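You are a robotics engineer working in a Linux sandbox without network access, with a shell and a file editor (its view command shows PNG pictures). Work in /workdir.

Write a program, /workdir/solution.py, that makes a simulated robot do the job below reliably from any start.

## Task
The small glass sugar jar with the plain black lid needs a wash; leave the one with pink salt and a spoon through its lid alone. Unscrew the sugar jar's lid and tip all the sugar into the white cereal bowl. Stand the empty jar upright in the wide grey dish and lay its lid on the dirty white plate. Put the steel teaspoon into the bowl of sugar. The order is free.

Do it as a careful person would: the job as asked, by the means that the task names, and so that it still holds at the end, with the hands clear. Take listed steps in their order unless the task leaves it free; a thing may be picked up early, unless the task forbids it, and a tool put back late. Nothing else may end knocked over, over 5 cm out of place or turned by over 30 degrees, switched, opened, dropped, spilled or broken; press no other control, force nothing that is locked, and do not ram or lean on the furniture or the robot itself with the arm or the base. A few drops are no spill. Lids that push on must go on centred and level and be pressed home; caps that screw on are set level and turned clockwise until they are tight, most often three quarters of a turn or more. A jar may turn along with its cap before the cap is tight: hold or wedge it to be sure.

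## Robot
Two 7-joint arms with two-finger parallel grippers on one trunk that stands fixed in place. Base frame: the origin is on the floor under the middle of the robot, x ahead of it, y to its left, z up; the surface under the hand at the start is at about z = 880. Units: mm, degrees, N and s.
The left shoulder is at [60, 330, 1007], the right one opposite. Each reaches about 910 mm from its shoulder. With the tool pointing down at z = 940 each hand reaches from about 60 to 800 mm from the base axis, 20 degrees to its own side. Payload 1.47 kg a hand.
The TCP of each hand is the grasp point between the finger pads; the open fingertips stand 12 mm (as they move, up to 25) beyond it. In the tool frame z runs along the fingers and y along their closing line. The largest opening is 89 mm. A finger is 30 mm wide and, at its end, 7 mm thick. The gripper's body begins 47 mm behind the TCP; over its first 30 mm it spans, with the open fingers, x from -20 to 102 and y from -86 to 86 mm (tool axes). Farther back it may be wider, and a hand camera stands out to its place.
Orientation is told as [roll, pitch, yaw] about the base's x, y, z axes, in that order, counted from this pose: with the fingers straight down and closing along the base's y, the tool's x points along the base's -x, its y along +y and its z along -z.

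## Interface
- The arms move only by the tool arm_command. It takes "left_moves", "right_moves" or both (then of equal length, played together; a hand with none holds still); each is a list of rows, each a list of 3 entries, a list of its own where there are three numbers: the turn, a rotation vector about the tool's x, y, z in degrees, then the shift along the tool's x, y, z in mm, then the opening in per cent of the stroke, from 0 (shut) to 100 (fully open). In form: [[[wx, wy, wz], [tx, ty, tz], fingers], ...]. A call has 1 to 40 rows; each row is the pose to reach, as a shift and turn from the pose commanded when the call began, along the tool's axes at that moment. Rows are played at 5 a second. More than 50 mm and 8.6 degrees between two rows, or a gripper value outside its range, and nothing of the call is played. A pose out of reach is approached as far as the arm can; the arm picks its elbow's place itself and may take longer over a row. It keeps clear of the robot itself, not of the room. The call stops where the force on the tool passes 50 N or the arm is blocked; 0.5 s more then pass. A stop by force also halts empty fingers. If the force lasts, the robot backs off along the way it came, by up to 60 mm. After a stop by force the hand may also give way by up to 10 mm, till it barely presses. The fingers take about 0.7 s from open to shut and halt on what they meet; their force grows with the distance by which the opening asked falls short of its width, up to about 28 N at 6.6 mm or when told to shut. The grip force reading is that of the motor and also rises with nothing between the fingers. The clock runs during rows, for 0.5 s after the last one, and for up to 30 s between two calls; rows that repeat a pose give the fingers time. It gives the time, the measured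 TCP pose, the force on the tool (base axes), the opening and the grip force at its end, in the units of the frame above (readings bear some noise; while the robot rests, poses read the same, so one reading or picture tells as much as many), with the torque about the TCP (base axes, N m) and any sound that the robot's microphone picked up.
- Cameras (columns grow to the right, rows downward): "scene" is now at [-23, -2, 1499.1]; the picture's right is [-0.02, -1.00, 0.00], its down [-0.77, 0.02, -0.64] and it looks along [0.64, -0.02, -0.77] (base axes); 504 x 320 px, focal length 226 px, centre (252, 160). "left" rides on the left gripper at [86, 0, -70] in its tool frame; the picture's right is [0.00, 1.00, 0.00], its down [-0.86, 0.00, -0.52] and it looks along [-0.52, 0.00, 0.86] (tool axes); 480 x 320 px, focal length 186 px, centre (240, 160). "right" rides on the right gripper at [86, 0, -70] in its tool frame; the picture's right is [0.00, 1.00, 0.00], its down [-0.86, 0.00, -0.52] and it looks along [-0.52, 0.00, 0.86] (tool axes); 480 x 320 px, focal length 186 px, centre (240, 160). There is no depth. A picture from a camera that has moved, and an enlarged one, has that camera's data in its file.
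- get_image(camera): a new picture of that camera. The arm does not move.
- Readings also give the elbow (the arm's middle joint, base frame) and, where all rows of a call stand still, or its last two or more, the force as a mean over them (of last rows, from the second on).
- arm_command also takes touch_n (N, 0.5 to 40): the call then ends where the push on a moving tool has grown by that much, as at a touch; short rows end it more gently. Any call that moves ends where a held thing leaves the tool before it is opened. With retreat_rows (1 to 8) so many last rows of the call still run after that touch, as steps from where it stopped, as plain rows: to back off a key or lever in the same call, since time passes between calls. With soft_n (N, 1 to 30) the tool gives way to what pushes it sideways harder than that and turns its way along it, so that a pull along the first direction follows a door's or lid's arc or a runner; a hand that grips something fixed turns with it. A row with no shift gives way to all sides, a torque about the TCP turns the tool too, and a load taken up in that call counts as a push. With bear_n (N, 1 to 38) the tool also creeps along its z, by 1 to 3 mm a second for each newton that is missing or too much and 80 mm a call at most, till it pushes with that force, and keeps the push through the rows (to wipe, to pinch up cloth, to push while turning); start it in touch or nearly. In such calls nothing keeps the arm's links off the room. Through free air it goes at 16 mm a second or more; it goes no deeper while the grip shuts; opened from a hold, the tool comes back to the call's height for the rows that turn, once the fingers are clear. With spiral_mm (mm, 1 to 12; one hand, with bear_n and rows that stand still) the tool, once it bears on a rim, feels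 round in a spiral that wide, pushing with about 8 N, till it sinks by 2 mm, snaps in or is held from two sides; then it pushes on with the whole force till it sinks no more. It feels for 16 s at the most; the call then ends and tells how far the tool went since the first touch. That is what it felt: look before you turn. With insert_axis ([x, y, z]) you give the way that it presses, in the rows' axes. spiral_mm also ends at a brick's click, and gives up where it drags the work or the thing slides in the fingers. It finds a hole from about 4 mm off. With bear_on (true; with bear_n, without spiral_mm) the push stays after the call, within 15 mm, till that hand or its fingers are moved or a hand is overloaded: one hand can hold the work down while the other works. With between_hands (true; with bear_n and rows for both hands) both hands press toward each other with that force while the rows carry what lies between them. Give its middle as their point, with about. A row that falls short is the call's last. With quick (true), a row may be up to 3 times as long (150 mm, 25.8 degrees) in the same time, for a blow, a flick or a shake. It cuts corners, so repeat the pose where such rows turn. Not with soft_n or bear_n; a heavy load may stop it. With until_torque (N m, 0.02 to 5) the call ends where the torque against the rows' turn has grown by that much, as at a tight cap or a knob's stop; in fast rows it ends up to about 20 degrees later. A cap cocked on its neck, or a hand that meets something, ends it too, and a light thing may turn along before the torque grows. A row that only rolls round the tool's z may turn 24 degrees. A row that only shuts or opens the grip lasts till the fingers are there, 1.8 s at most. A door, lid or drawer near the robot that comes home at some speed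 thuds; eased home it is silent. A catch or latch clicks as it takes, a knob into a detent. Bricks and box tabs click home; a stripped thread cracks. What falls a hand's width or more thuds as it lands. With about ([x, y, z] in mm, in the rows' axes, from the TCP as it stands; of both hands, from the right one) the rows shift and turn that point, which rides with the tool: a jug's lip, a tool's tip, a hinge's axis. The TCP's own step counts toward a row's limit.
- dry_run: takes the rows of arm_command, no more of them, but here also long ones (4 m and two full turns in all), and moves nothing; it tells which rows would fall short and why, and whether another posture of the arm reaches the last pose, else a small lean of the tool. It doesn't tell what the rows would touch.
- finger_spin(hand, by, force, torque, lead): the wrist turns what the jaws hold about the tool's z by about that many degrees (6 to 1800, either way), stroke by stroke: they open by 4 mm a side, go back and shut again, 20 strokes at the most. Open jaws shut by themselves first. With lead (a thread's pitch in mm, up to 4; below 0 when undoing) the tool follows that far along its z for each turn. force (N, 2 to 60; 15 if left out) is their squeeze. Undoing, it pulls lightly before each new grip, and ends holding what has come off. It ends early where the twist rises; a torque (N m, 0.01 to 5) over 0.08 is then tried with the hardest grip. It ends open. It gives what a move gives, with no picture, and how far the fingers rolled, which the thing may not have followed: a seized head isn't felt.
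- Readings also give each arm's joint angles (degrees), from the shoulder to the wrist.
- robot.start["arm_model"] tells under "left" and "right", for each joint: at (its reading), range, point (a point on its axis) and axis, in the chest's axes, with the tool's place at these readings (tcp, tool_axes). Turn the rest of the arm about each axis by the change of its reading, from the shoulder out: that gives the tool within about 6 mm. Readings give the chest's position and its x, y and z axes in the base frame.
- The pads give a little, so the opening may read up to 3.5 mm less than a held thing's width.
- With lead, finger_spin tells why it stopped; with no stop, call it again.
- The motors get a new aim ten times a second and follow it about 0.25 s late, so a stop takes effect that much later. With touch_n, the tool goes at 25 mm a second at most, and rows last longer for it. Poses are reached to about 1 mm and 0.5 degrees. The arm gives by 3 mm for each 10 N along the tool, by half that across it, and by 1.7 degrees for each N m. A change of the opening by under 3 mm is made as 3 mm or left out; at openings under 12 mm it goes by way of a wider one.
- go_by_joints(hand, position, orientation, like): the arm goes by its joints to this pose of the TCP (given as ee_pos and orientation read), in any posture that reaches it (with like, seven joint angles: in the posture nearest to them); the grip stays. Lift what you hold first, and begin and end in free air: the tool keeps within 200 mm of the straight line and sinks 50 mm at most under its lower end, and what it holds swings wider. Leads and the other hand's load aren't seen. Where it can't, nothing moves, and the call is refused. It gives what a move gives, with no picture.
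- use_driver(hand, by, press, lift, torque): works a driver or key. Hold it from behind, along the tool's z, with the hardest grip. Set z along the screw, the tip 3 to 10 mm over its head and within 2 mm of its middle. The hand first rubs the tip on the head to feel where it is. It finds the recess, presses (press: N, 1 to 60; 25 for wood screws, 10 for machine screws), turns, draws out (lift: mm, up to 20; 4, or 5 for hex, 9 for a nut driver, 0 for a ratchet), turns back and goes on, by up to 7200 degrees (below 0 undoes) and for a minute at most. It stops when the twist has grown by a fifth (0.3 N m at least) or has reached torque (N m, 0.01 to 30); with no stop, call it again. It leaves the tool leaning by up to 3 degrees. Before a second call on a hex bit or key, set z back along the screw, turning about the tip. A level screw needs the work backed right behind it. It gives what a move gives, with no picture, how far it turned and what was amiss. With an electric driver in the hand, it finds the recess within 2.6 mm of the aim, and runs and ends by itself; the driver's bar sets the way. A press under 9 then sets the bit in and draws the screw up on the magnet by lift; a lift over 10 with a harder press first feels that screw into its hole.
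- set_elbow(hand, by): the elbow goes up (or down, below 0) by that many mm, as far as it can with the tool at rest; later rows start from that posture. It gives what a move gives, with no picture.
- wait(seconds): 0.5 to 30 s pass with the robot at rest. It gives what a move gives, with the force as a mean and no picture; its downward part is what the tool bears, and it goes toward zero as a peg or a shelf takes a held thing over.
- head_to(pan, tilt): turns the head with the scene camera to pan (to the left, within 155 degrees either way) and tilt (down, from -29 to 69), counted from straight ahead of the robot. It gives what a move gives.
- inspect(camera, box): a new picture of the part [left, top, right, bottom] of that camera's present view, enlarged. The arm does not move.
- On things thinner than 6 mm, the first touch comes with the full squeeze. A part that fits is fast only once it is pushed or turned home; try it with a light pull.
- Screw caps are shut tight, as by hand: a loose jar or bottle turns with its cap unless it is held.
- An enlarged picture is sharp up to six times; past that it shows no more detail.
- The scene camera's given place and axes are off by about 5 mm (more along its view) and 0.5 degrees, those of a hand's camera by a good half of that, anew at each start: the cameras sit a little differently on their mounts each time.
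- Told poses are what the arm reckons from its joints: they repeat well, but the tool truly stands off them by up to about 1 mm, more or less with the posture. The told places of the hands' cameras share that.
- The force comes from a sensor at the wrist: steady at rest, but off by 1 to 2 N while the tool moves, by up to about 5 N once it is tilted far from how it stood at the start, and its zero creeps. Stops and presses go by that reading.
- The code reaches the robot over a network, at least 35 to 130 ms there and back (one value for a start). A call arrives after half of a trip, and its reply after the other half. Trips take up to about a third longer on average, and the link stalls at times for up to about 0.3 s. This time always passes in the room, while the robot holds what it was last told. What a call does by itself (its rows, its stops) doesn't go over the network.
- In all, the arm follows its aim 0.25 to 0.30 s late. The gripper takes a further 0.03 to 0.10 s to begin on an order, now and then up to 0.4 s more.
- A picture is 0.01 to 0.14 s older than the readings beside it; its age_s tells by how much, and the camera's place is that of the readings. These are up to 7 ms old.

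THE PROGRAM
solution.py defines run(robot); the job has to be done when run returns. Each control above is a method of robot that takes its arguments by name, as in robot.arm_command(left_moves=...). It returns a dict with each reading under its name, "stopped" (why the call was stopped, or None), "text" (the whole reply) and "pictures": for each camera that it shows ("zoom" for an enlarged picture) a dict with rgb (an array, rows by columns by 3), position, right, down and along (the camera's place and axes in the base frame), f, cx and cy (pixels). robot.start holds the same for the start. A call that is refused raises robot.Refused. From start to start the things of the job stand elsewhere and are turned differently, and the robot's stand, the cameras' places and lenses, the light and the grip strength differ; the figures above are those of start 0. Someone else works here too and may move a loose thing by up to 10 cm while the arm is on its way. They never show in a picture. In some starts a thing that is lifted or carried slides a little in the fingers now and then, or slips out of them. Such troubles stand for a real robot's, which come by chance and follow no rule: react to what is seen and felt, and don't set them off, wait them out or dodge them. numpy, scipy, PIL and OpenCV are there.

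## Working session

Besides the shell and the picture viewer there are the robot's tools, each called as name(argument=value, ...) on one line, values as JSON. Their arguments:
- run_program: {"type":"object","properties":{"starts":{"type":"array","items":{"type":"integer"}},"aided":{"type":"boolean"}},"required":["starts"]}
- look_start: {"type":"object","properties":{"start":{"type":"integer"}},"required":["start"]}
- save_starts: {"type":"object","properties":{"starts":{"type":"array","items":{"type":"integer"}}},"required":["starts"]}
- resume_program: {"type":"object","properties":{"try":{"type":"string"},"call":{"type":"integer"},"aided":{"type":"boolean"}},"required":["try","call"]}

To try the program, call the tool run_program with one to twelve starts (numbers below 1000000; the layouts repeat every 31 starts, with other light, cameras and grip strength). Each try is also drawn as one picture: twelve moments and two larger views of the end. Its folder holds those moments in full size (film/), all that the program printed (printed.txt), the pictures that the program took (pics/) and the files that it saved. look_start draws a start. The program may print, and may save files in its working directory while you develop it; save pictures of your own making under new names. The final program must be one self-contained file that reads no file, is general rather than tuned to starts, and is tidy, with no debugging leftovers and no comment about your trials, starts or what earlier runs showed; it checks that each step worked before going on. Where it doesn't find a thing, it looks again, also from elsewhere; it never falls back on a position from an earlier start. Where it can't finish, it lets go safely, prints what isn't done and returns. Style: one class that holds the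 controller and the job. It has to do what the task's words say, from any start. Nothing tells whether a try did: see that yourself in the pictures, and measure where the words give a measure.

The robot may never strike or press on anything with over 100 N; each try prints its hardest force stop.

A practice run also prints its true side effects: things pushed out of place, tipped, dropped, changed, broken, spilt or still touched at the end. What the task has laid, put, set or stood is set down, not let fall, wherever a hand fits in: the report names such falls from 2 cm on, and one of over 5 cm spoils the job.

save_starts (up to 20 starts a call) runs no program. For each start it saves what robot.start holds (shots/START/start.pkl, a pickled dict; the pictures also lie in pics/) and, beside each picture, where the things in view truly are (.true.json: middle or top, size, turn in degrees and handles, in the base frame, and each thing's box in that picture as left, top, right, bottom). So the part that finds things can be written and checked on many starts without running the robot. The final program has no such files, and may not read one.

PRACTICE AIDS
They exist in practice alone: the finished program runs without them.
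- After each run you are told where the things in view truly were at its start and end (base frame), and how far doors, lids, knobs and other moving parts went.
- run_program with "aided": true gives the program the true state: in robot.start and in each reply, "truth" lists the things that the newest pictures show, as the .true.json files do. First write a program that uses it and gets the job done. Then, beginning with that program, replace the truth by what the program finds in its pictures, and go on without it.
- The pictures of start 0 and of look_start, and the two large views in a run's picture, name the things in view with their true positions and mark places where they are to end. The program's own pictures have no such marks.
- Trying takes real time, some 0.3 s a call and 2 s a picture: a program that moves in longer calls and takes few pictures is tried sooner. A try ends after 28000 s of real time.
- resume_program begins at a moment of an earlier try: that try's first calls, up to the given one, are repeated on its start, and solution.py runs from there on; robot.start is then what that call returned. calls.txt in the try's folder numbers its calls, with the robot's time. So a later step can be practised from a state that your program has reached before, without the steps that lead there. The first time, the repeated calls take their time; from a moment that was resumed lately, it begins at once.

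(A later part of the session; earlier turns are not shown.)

run_program(starts=[1,2,4,5,7,8,9,10], aided=true)

```text
start 1: the program ran to its end; ended at 411 s after 318 calls; force stops 0; side effects: none; picture: runs/023_start1/film.png
truly, at the start (base frame, mm): sugar jar middle [607.0, -54.0, 932.0], turned 29.0 degrees; cereal bowl middle [316.0, 156.0, 914.0], turned -94.0 degrees; pasta bowl middle [351.0, -406.0, 902.0], turned 83.0 degrees; sugar jar lid middle [607.0, -54.0, 981.0], turned 29.0 degrees; lunch plate middle [593.0, 208.0, 890.0], turned 119.0 degrees; teaspoon middle [604.0, -167.0, 887.0], turned 175.0 degrees; sponge middle [550.0, -305.0, 896.0]; lid middle [530.0, 438.0, 996.0], turned -60.0 degrees; dish brush middle [625.0, -228.0, 900.0], turned 1.0 degrees; plastic beaker middle [645.0, -404.0, 977.0], turned -90.0 degrees
truly, at the end (base frame, mm): sugar jar middle [352.0, -414.0, 939.0], turned -3.0 degrees; cereal bowl middle [316.0, 156.0, 914.0], turned -94.0 degrees; pasta bowl middle [351.0, -406.0, 902.0], turned 83.0 degrees; sugar jar lid middle [589.0, 209.0, 896.0], turned 145.0 degrees; lunch plate middle [593.0, 208.0, 890.0], turned 119.0 degrees; teaspoon middle [289.0, 161.0, 927.0], turned -27.0 degrees; lid middle [530.0, 438.0, 996.0], turned -60.0 degrees; steel pot clip middle [705.0, -587.0, 1259.0], turned -90.0 degrees; frother plunger middle [705.0, -614.0, 1232.0], turned -90.0 degrees; cutlery caddy middle [717.0, -618.0, 1212.0], turned -90.0 degrees; plastic spoon middle [741.0, -604.0, 1234.0], turned 10.0 degrees; juice box middle [530.0, 438.0, 939.0], turned -60.0 degrees
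truly, parts that move: toaster browning dial turns from 0 (shut) to 250 (open) degrees: 100 at the start, 100 to 100 on the way, 100 at the end; kettle lid turns from 0 (shut) to 82 (open) degrees: -0 at the start, -0 to -0 on the way, -0 at the end; kettle switch turns from 0 (shut) to 14 (open) degrees: 0 at the start, 0 to 0 on the way, 0 at the end; toaster lever slides from 0 (shut) to 76 (open) mm: -0 at the start, -0 to -0 on the way, -0 at the end; spray bottle trigger turns from 0 (shut) to 20 (open) degrees: -0 at the start, -0 to -0 on the way, -0 at the end; tea drawer slides from 0 (shut) to 420 (open) mm: 0 at the start, 0 to 0 on the way, 0 at the end; cutlery drawer slides from 0 (shut) to 420 (open) mm: 0 at the start, 0 to 0 on the way, 0 at the end; utensil drawer slides from 0 (shut) to 420 (open) mm: 0 at the start, 0 to 0 on the way, 0 at the end

start 2: the program ran to its end; ended at 333 s after 257 calls; force stops 0; side effects: none; picture: runs/023_start2/film.png
truly, at the start (base frame, mm): sugar jar middle [677.0, 38.0, 932.0], turned -101.0 degrees; cereal bowl middle [424.0, 248.0, 914.0], turned 63.0 degrees; pasta bowl middle [383.0, -297.0, 902.0], turned -80.0 degrees; sugar jar lid middle [677.0, 38.0, 981.0], turned -101.0 degrees; lunch plate middle [655.0, 300.0, 890.0], turned -90.0 degrees; teaspoon middle [661.0, -109.0, 887.0], turned -6.0 degrees; sponge middle [600.0, -305.0, 896.0]
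truly, at the end (base frame, mm): sugar jar middle [384.0, -295.0, 939.0], turned -107.0 degrees; cereal bowl middle [424.0, 248.0, 914.0], turned 63.0 degrees; pasta bowl middle [383.0, -297.0, 902.0], turned -80.0 degrees; sugar jar lid middle [654.0, 295.0, 896.0], turned 104.0 degrees; lunch plate middle [655.0, 300.0, 890.0], turned -90.0 degrees; teaspoon middle [420.0, 272.0, 927.0], turned -89.0 degrees; lid middle [580.0, 438.0, 996.0], turned -60.0 degrees; steel pot clip middle [755.0, -588.0, 1259.0], turned -90.0 degrees; frother plunger middle [755.0, -614.0, 1232.0], turned -90.0 degrees
truly, parts that move: toaster lever slides from 0 (shut) to 76 (open) mm: -0 at the start, -0 to -0 on the way, -0 at the end; toaster browning dial turns from 0 (shut) to 250 (open) degrees: 100 at the start, 100 to 100 on the way, 100 at the end; kettle lid turns from 0 (shut) to 82 (open) degrees: -0 at the start, -0 to -0 on the way, -0 at the end; kettle switch turns from 0 (shut) to 14 (open) degrees: 0 at the start, 0 to 0 on the way, 0 at the end; tea drawer slides from 0 (shut) to 420 (open) mm: 0 at the start, 0 to 0 on the way, 0 at the end; cutlery drawer slides from 0 (shut) to 420 (open) mm: 0 at the start, 0 to 0 on the way, 0 at the end; utensil drawer slides from 0 (shut) to 420 (open) mm: 0 at the start, 0 to 0 on the way, 0 at the end; spray bottle trigger turns from 0 (shut) to 20 (open) degrees: -0 at the start, -0 to -0 on the way, -0 at the end

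start 4: the program ran to its end; ended at 321 s after 241 calls; force stops 0; side effects: none; picture: runs/023_start4/film.png
truly, at the start (base frame, mm): sugar jar middle [294.0, -153.0, 932.0], turned -144.0 degrees; cereal bowl middle [476.0, -91.0, 914.0], turned 161.0 degrees; pasta bowl middle [341.0, -376.0, 902.0], turned -102.0 degrees; sugar jar lid middle [294.0, -153.0, 981.0], turned -144.0 degrees; lunch plate middle [547.0, 165.0, 890.0], turned -19.0 degrees; teaspoon middle [623.0, -137.0, 887.0], turned -106.0 degrees; lid middle [530.0, 338.0, 996.0], turned -60.0 degrees
truly, at the end (base frame, mm): sugar jar middle [344.0, -373.0, 939.0], turned -104.0 degrees; cereal bowl middle [476.0, -91.0, 914.0], turned 161.0 degrees; pasta bowl middle [341.0, -376.0, 902.0], turned -102.0 degrees; sugar jar lid middle [548.0, 174.0, 896.0], turned -124.0 degrees; lunch plate middle [549.0, 165.0, 890.0], turned -19.0 degrees; teaspoon middle [487.0, -114.0, 927.0], turned 115.0 degrees; lid middle [530.0, 338.0, 996.0], turned -60.0 degrees; steel pot clip middle [705.0, -688.0, 1259.0], turned -90.0 degrees; juice box middle [530.0, 338.0, 939.0], turned -60.0 degrees; frother plunger middle [705.0, -714.0, 1232.0], turned -90.0 degrees
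truly, parts that move: toaster browning dial turns from 0 (shut) to 250 (open) degrees: 100 at the start, 100 to 100 on the way, 100 at the end; toaster lever slides from 0 (shut) to 76 (open) mm: -0 at the start, -0 to -0 on the way, -0 at the end; kitchen scale tare button slides from 0 (shut) to 2 (open) mm: -0 at the start, -0 to -0 on the way, -0 at the end; kettle switch turns from 0 (shut) to 14 (open) degrees: 0 at the start, 0 to 0 on the way, 0 at the end; kettle lid turns from 0 (shut) to 82 (open) degrees: -0 at the start, -0 to -0 on the way, -0 at the end; tea drawer slides from 0 (shut) to 420 (open) mm: 0 at the start, 0 to 0 on the way, 0 at the end; cutlery drawer slides from 0 (shut) to 420 (open) mm: 0 at the start, 0 to 0 on the way, 0 at the end; spray bottle trigger turns from 0 (shut) to 20 (open) degrees: -0 at the start, -0 to -0 on the way, -0 at the end

start 5: the program ran to its end; ended at 363 s after 279 calls; force stops 0; side effects: sugar jar/cap was dropped, not set down; picture: runs/023_start5/film.png
truly, at the start (base frame, mm): sugar jar middle [468.0, -6.0, 932.0], turned -95.0 degrees; cereal bowl middle [628.0, 11.0, 914.0], turned 8.0 degrees; pasta bowl middle [451.0, -431.0, 902.0], turned -11.0 degrees; sugar jar lid middle [468.0, -6.0, 981.0], turned -95.0 degrees; lunch plate middle [705.0, 250.0, 890.0], turned -90.0 degrees; teaspoon middle [700.0, -147.0, 887.0], turned 29.0 degrees
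truly, at the end (base frame, mm): sugar jar middle [448.0, -432.0, 939.0], turned -73.0 degrees; cereal bowl middle [628.0, 11.0, 914.0], turned 8.0 degrees; pasta bowl middle [451.0, -431.0, 902.0], turned -11.0 degrees; sugar jar lid middle [707.0, 253.0, 896.0], turned -31.0 degrees; lunch plate middle [705.0, 250.0, 890.0], turned -90.0 degrees; teaspoon middle [653.0, 12.0, 927.0], turned -179.0 degrees; lid middle [630.0, 388.0, 996.0], turned -60.0 degrees
truly, parts that move: cutlery drawer slides from 0 (shut) to 420 (open) mm: 0 at the start, 0 to 0 on the way, 0 at the end; tea drawer slides from 0 (shut) to 420 (open) mm: 0 at the start, 0 to 0 on the way, 0 at the end; kettle switch turns from 0 (shut) to 14 (open) degrees: 0 at the start, 0 to 0 on the way, 0 at the end; toaster browning dial turns from 0 (shut) to 250 (open) degrees: 100 at the start, 100 to 100 on the way, 100 at the end; kettle lid turns from 0 (shut) to 82 (open) degrees: -0 at the start, -0 to -0 on the way, -0 at the end; toaster lever slides from 0 (shut) to 76 (open) mm: -0 at the start, -0 to -0 on the way, -0 at the end; spray bottle trigger turns from 0 (shut) to 20 (open) degrees: -0 at the start, -0 to -0 on the way, -0 at the end; utensil drawer slides from 0 (shut) to 420 (open) mm: 0 at the start, 0 to 0 on the way, 0 at the end

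start 7: the program ran to its end; ended at 357 s after 269 calls; force stops 0; side effects: none; picture: runs/023_start7/film.png
truly, at the start (base frame, mm): sugar jar middle [551.0, 94.0, 932.0], turned 50.0 degrees; cereal bowl middle [458.0, 313.0, 914.0], turned 42.0 degrees; pasta bowl middle [470.0, -270.0, 902.0], turned -90.0 degrees; sugar jar lid middle [551.0, 94.0, 981.0], turned 50.0 degrees; lunch plate middle [725.0, 236.0, 890.0], turned 0.0 degrees; teaspoon middle [717.0, -32.0, 887.0], turned 157.0 degrees; sponge middle [650.0, -255.0, 896.0]
truly, at the end (base frame, mm): sugar jar middle [468.0, -270.0, 939.0], turned 16.0 degrees; cereal bowl middle [458.0, 313.0, 914.0], turned 42.0 degrees; pasta bowl middle [470.0, -270.0, 902.0], turned -90.0 degrees; sugar jar lid middle [728.0, 237.0, 896.0], turned -35.0 degrees; lunch plate middle [725.0, 236.0, 890.0], turned 0.0 degrees; teaspoon middle [480.0, 296.0, 928.0], turned 145.0 degrees; lid middle [630.0, 488.0, 996.0], turned -60.0 degrees
truly, parts that move: cutlery drawer slides from 0 (shut) to 420 (open) mm: 0 at the start, 0 to 0 on the way, 0 at the end; tea drawer slides from 0 (shut) to 420 (open) mm: 0 at the start, 0 to 0 on the way, 0 at the end; kettle switch turns from 0 (shut) to 14 (open) degrees: 0 at the start, 0 to 0 on the way, 0 at the end; kettle lid turns from 0 (shut) to 82 (open) degrees: -0 at the start, -0 to -0 on the way, -0 at the end; toaster browning dial turns from 0 (shut) to 250 (open) degrees: 100 at the start, 100 to 100 on the way, 100 at the end; toaster cancel button slides from 0 (shut) to 2 (open) mm: -0 at the start, -0 to -0 on the way, -0 at the end; utensil drawer slides from 0 (shut) to 420 (open) mm: 0 at the start, 0 to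 0 on the way, 0 at the end; spray bottle trigger turns from 0 (shut) to 20 (open) degrees: -0 at the start, -0 to -0 on the way, -0 at the end

start 8: the program ran to its end; ended at 971 s after 528 calls; force stops 0; side effects: teaspoon was dropped, not set down; teaspoon was let fall 10 cm into its place; picture: runs/023_start8/film.png
truly, at the start (base frame, mm): sugar jar middle [620.0, -96.0, 932.0], turned 9.0 degrees; cereal bowl middle [459.0, 116.0, 914.0], turned -106.0 degrees; pasta bowl middle [464.0, -447.0, 902.0], turned 88.0 degrees; sugar jar lid middle [620.0, -96.0, 981.0], turned 9.0 degrees; lunch plate middle [722.0, 260.0, 890.0], turned 98.0 degrees; teaspoon middle [680.0, -172.0, 887.0], turned 2.0 degrees; lid middle [630.0, 438.0, 996.0], turned -60.0 degrees; sponge middle [650.0, -305.0, 896.0]
truly, at the end (base frame, mm): sugar jar middle [463.0, -441.0, 939.0], turned -22.0 degrees; cereal bowl middle [459.0, 116.0, 914.0], turned -106.0 degrees; pasta bowl middle [464.0, -447.0, 902.0], turned 88.0 degrees; sugar jar lid middle [726.0, 261.0, 896.0], turned 38.0 degrees; lunch plate middle [722.0, 260.0, 890.0], turned 98.0 degrees; teaspoon middle [541.0, 132.0, 887.0], turned -114.0 degrees; lid middle [630.0, 438.0, 996.0], turned -60.0 degrees
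truly, parts that move: spray bottle trigger turns from 0 (shut) to 20 (open) degrees: -0 at the start, -0 to -0 on the way, -0 at the end; tea drawer slides from 0 (shut) to 420 (open) mm: 0 at the start, 0 to 0 on the way, 0 at the end; cutlery drawer slides from 0 (shut) to 420 (open) mm: 0 at the start, 0 to 0 on the way, 0 at the end; kettle switch turns from 0 (shut) to 14 (open) degrees: 0 at the start, 0 to 0 on the way, 0 at the end; kettle lid turns from 0 (shut) to 82 (open) degrees: -0 at the start, -0 to -0 on the way, -0 at the end; toaster browning dial turns from 0 (shut) to 250 (open) degrees: 100 at the start, 100 to 100 on the way, 100 at the end; toaster lever slides from 0 (shut) to 76 (open) mm: -0 at the start, -0 to -0 on the way, -0 at the end; utensil drawer slides from 0 (shut) to 420 (open) mm: 0 at the start, 0 to 0 on the way, 0 at the end

start 9: the program ran to its end; ended at 188 s after 156 calls; force stops 0; side effects: sugar jar/cap was dropped, not set down; picture: runs/023_start9/film.png
truly, at the start (base frame, mm): sugar jar middle [482.0, -200.0, 932.0], turned 88.0 degrees; cereal bowl middle [577.0, 52.0, 914.0], turned -89.0 degrees; pasta bowl middle [498.0, -588.0, 902.0], turned 145.0 degrees; sugar jar lid middle [482.0, -200.0, 981.0], turned 88.0 degrees; lunch plate middle [705.0, 250.0, 890.0], turned -90.0 degrees; teaspoon middle [745.0, -77.0, 887.0], turned -126.0 degrees
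truly, at the end (base frame, mm): sugar jar middle [440.0, -87.0, 932.0], turned 75.0 degrees; cereal bowl middle [577.0, 52.0, 914.0], turned -89.0 degrees; pasta bowl middle [498.0, -588.0, 902.0], turned 145.0 degrees; sugar jar lid middle [574.0, 51.0, 898.0], turned -151.0 degrees; lunch plate middle [705.0, 250.0, 890.0], turned -90.0 degrees; teaspoon middle [745.0, -77.0, 887.0], turned -126.0 degrees; lid middle [630.0, 388.0, 996.0], turned -60.0 degrees
truly, parts that move: cutlery drawer slides from 0 (shut) to 420 (open) mm: 0 at the start, 0 to 0 on the way, 0 at the end; tea drawer slides from 0 (shut) to 420 (open) mm: 0 at the start, 0 to 0 on the way, 0 at the end; toaster browning dial turns from 0 (shut) to 250 (open) degrees: 100 at the start, 100 to 100 on the way, 100 at the end; kettle switch turns from 0 (shut) to 14 (open) degrees: 0 at the start, 0 to 0 on the way, 0 at the end; kettle lid turns from 0 (shut) to 82 (open) degrees: -0 at the start, -0 to -0 on the way, -0 at the end; toaster lever slides from 0 (shut) to 76 (open) mm: -0 at the start, -0 to -0 on the way, -0 at the end

start 10: the program ran to its end; ended at 493 s after 371 calls; force stops 0; side effects: sugar jar tipped; sugar jar was dropped, not set down; picture: runs/023_start10/film.png
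truly, at the start (base frame, mm): sugar jar middle [528.0, 34.0, 932.0], turned 84.0 degrees; cereal bowl middle [465.0, 253.0, 914.0], turned -170.0 degrees; pasta bowl middle [441.0, -250.0, 902.0], turned 86.0 degrees; sugar jar lid middle [528.0, 34.0, 981.0], turned 84.0 degrees; lunch plate middle [697.0, 277.0, 890.0], turned -86.0 degrees; teaspoon middle [656.0, -24.0, 887.0], turned -58.0 degrees
truly, at the end (base frame, mm): sugar jar middle [385.0, -2.0, 913.0], turned 96.0 degrees; cereal bowl middle [465.0, 253.0, 914.0], turned -170.0 degrees; pasta bowl middle [441.0, -250.0, 902.0], turned 86.0 degrees; sugar jar lid middle [705.0, 285.0, 896.0], turned -102.0 degrees; lunch plate middle [697.0, 275.0, 890.0], turned -87.0 degrees; teaspoon middle [656.0, -24.0, 887.0], turned -58.0 degrees; lid middle [630.0, 438.0, 996.0], turned -60.0 degrees
truly, parts that move: cutlery drawer slides from 0 (shut) to 420 (open) mm: 0 at the start, 0 to 0 on the way, 0 at the end; tea drawer slides from 0 (shut) to 420 (open) mm: 0 at the start, 0 to 0 on the way, 0 at the end; kettle switch turns from 0 (shut) to 14 (open) degrees: 0 at the start, 0 to 0 on the way, 0 at the end; kettle lid turns from 0 (shut) to 82 (open) degrees: -0 at the start, -0 to -0 on the way, -0 at the end; toaster browning dial turns from 0 (shut) to 250 (open) degrees: 100 at the start, 100 to 100 on the way, 100 at the end; toaster lever slides from 0 (shut) to 76 (open) mm: -0 at the start, -0 to -0 on the way, -0 at the end
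```

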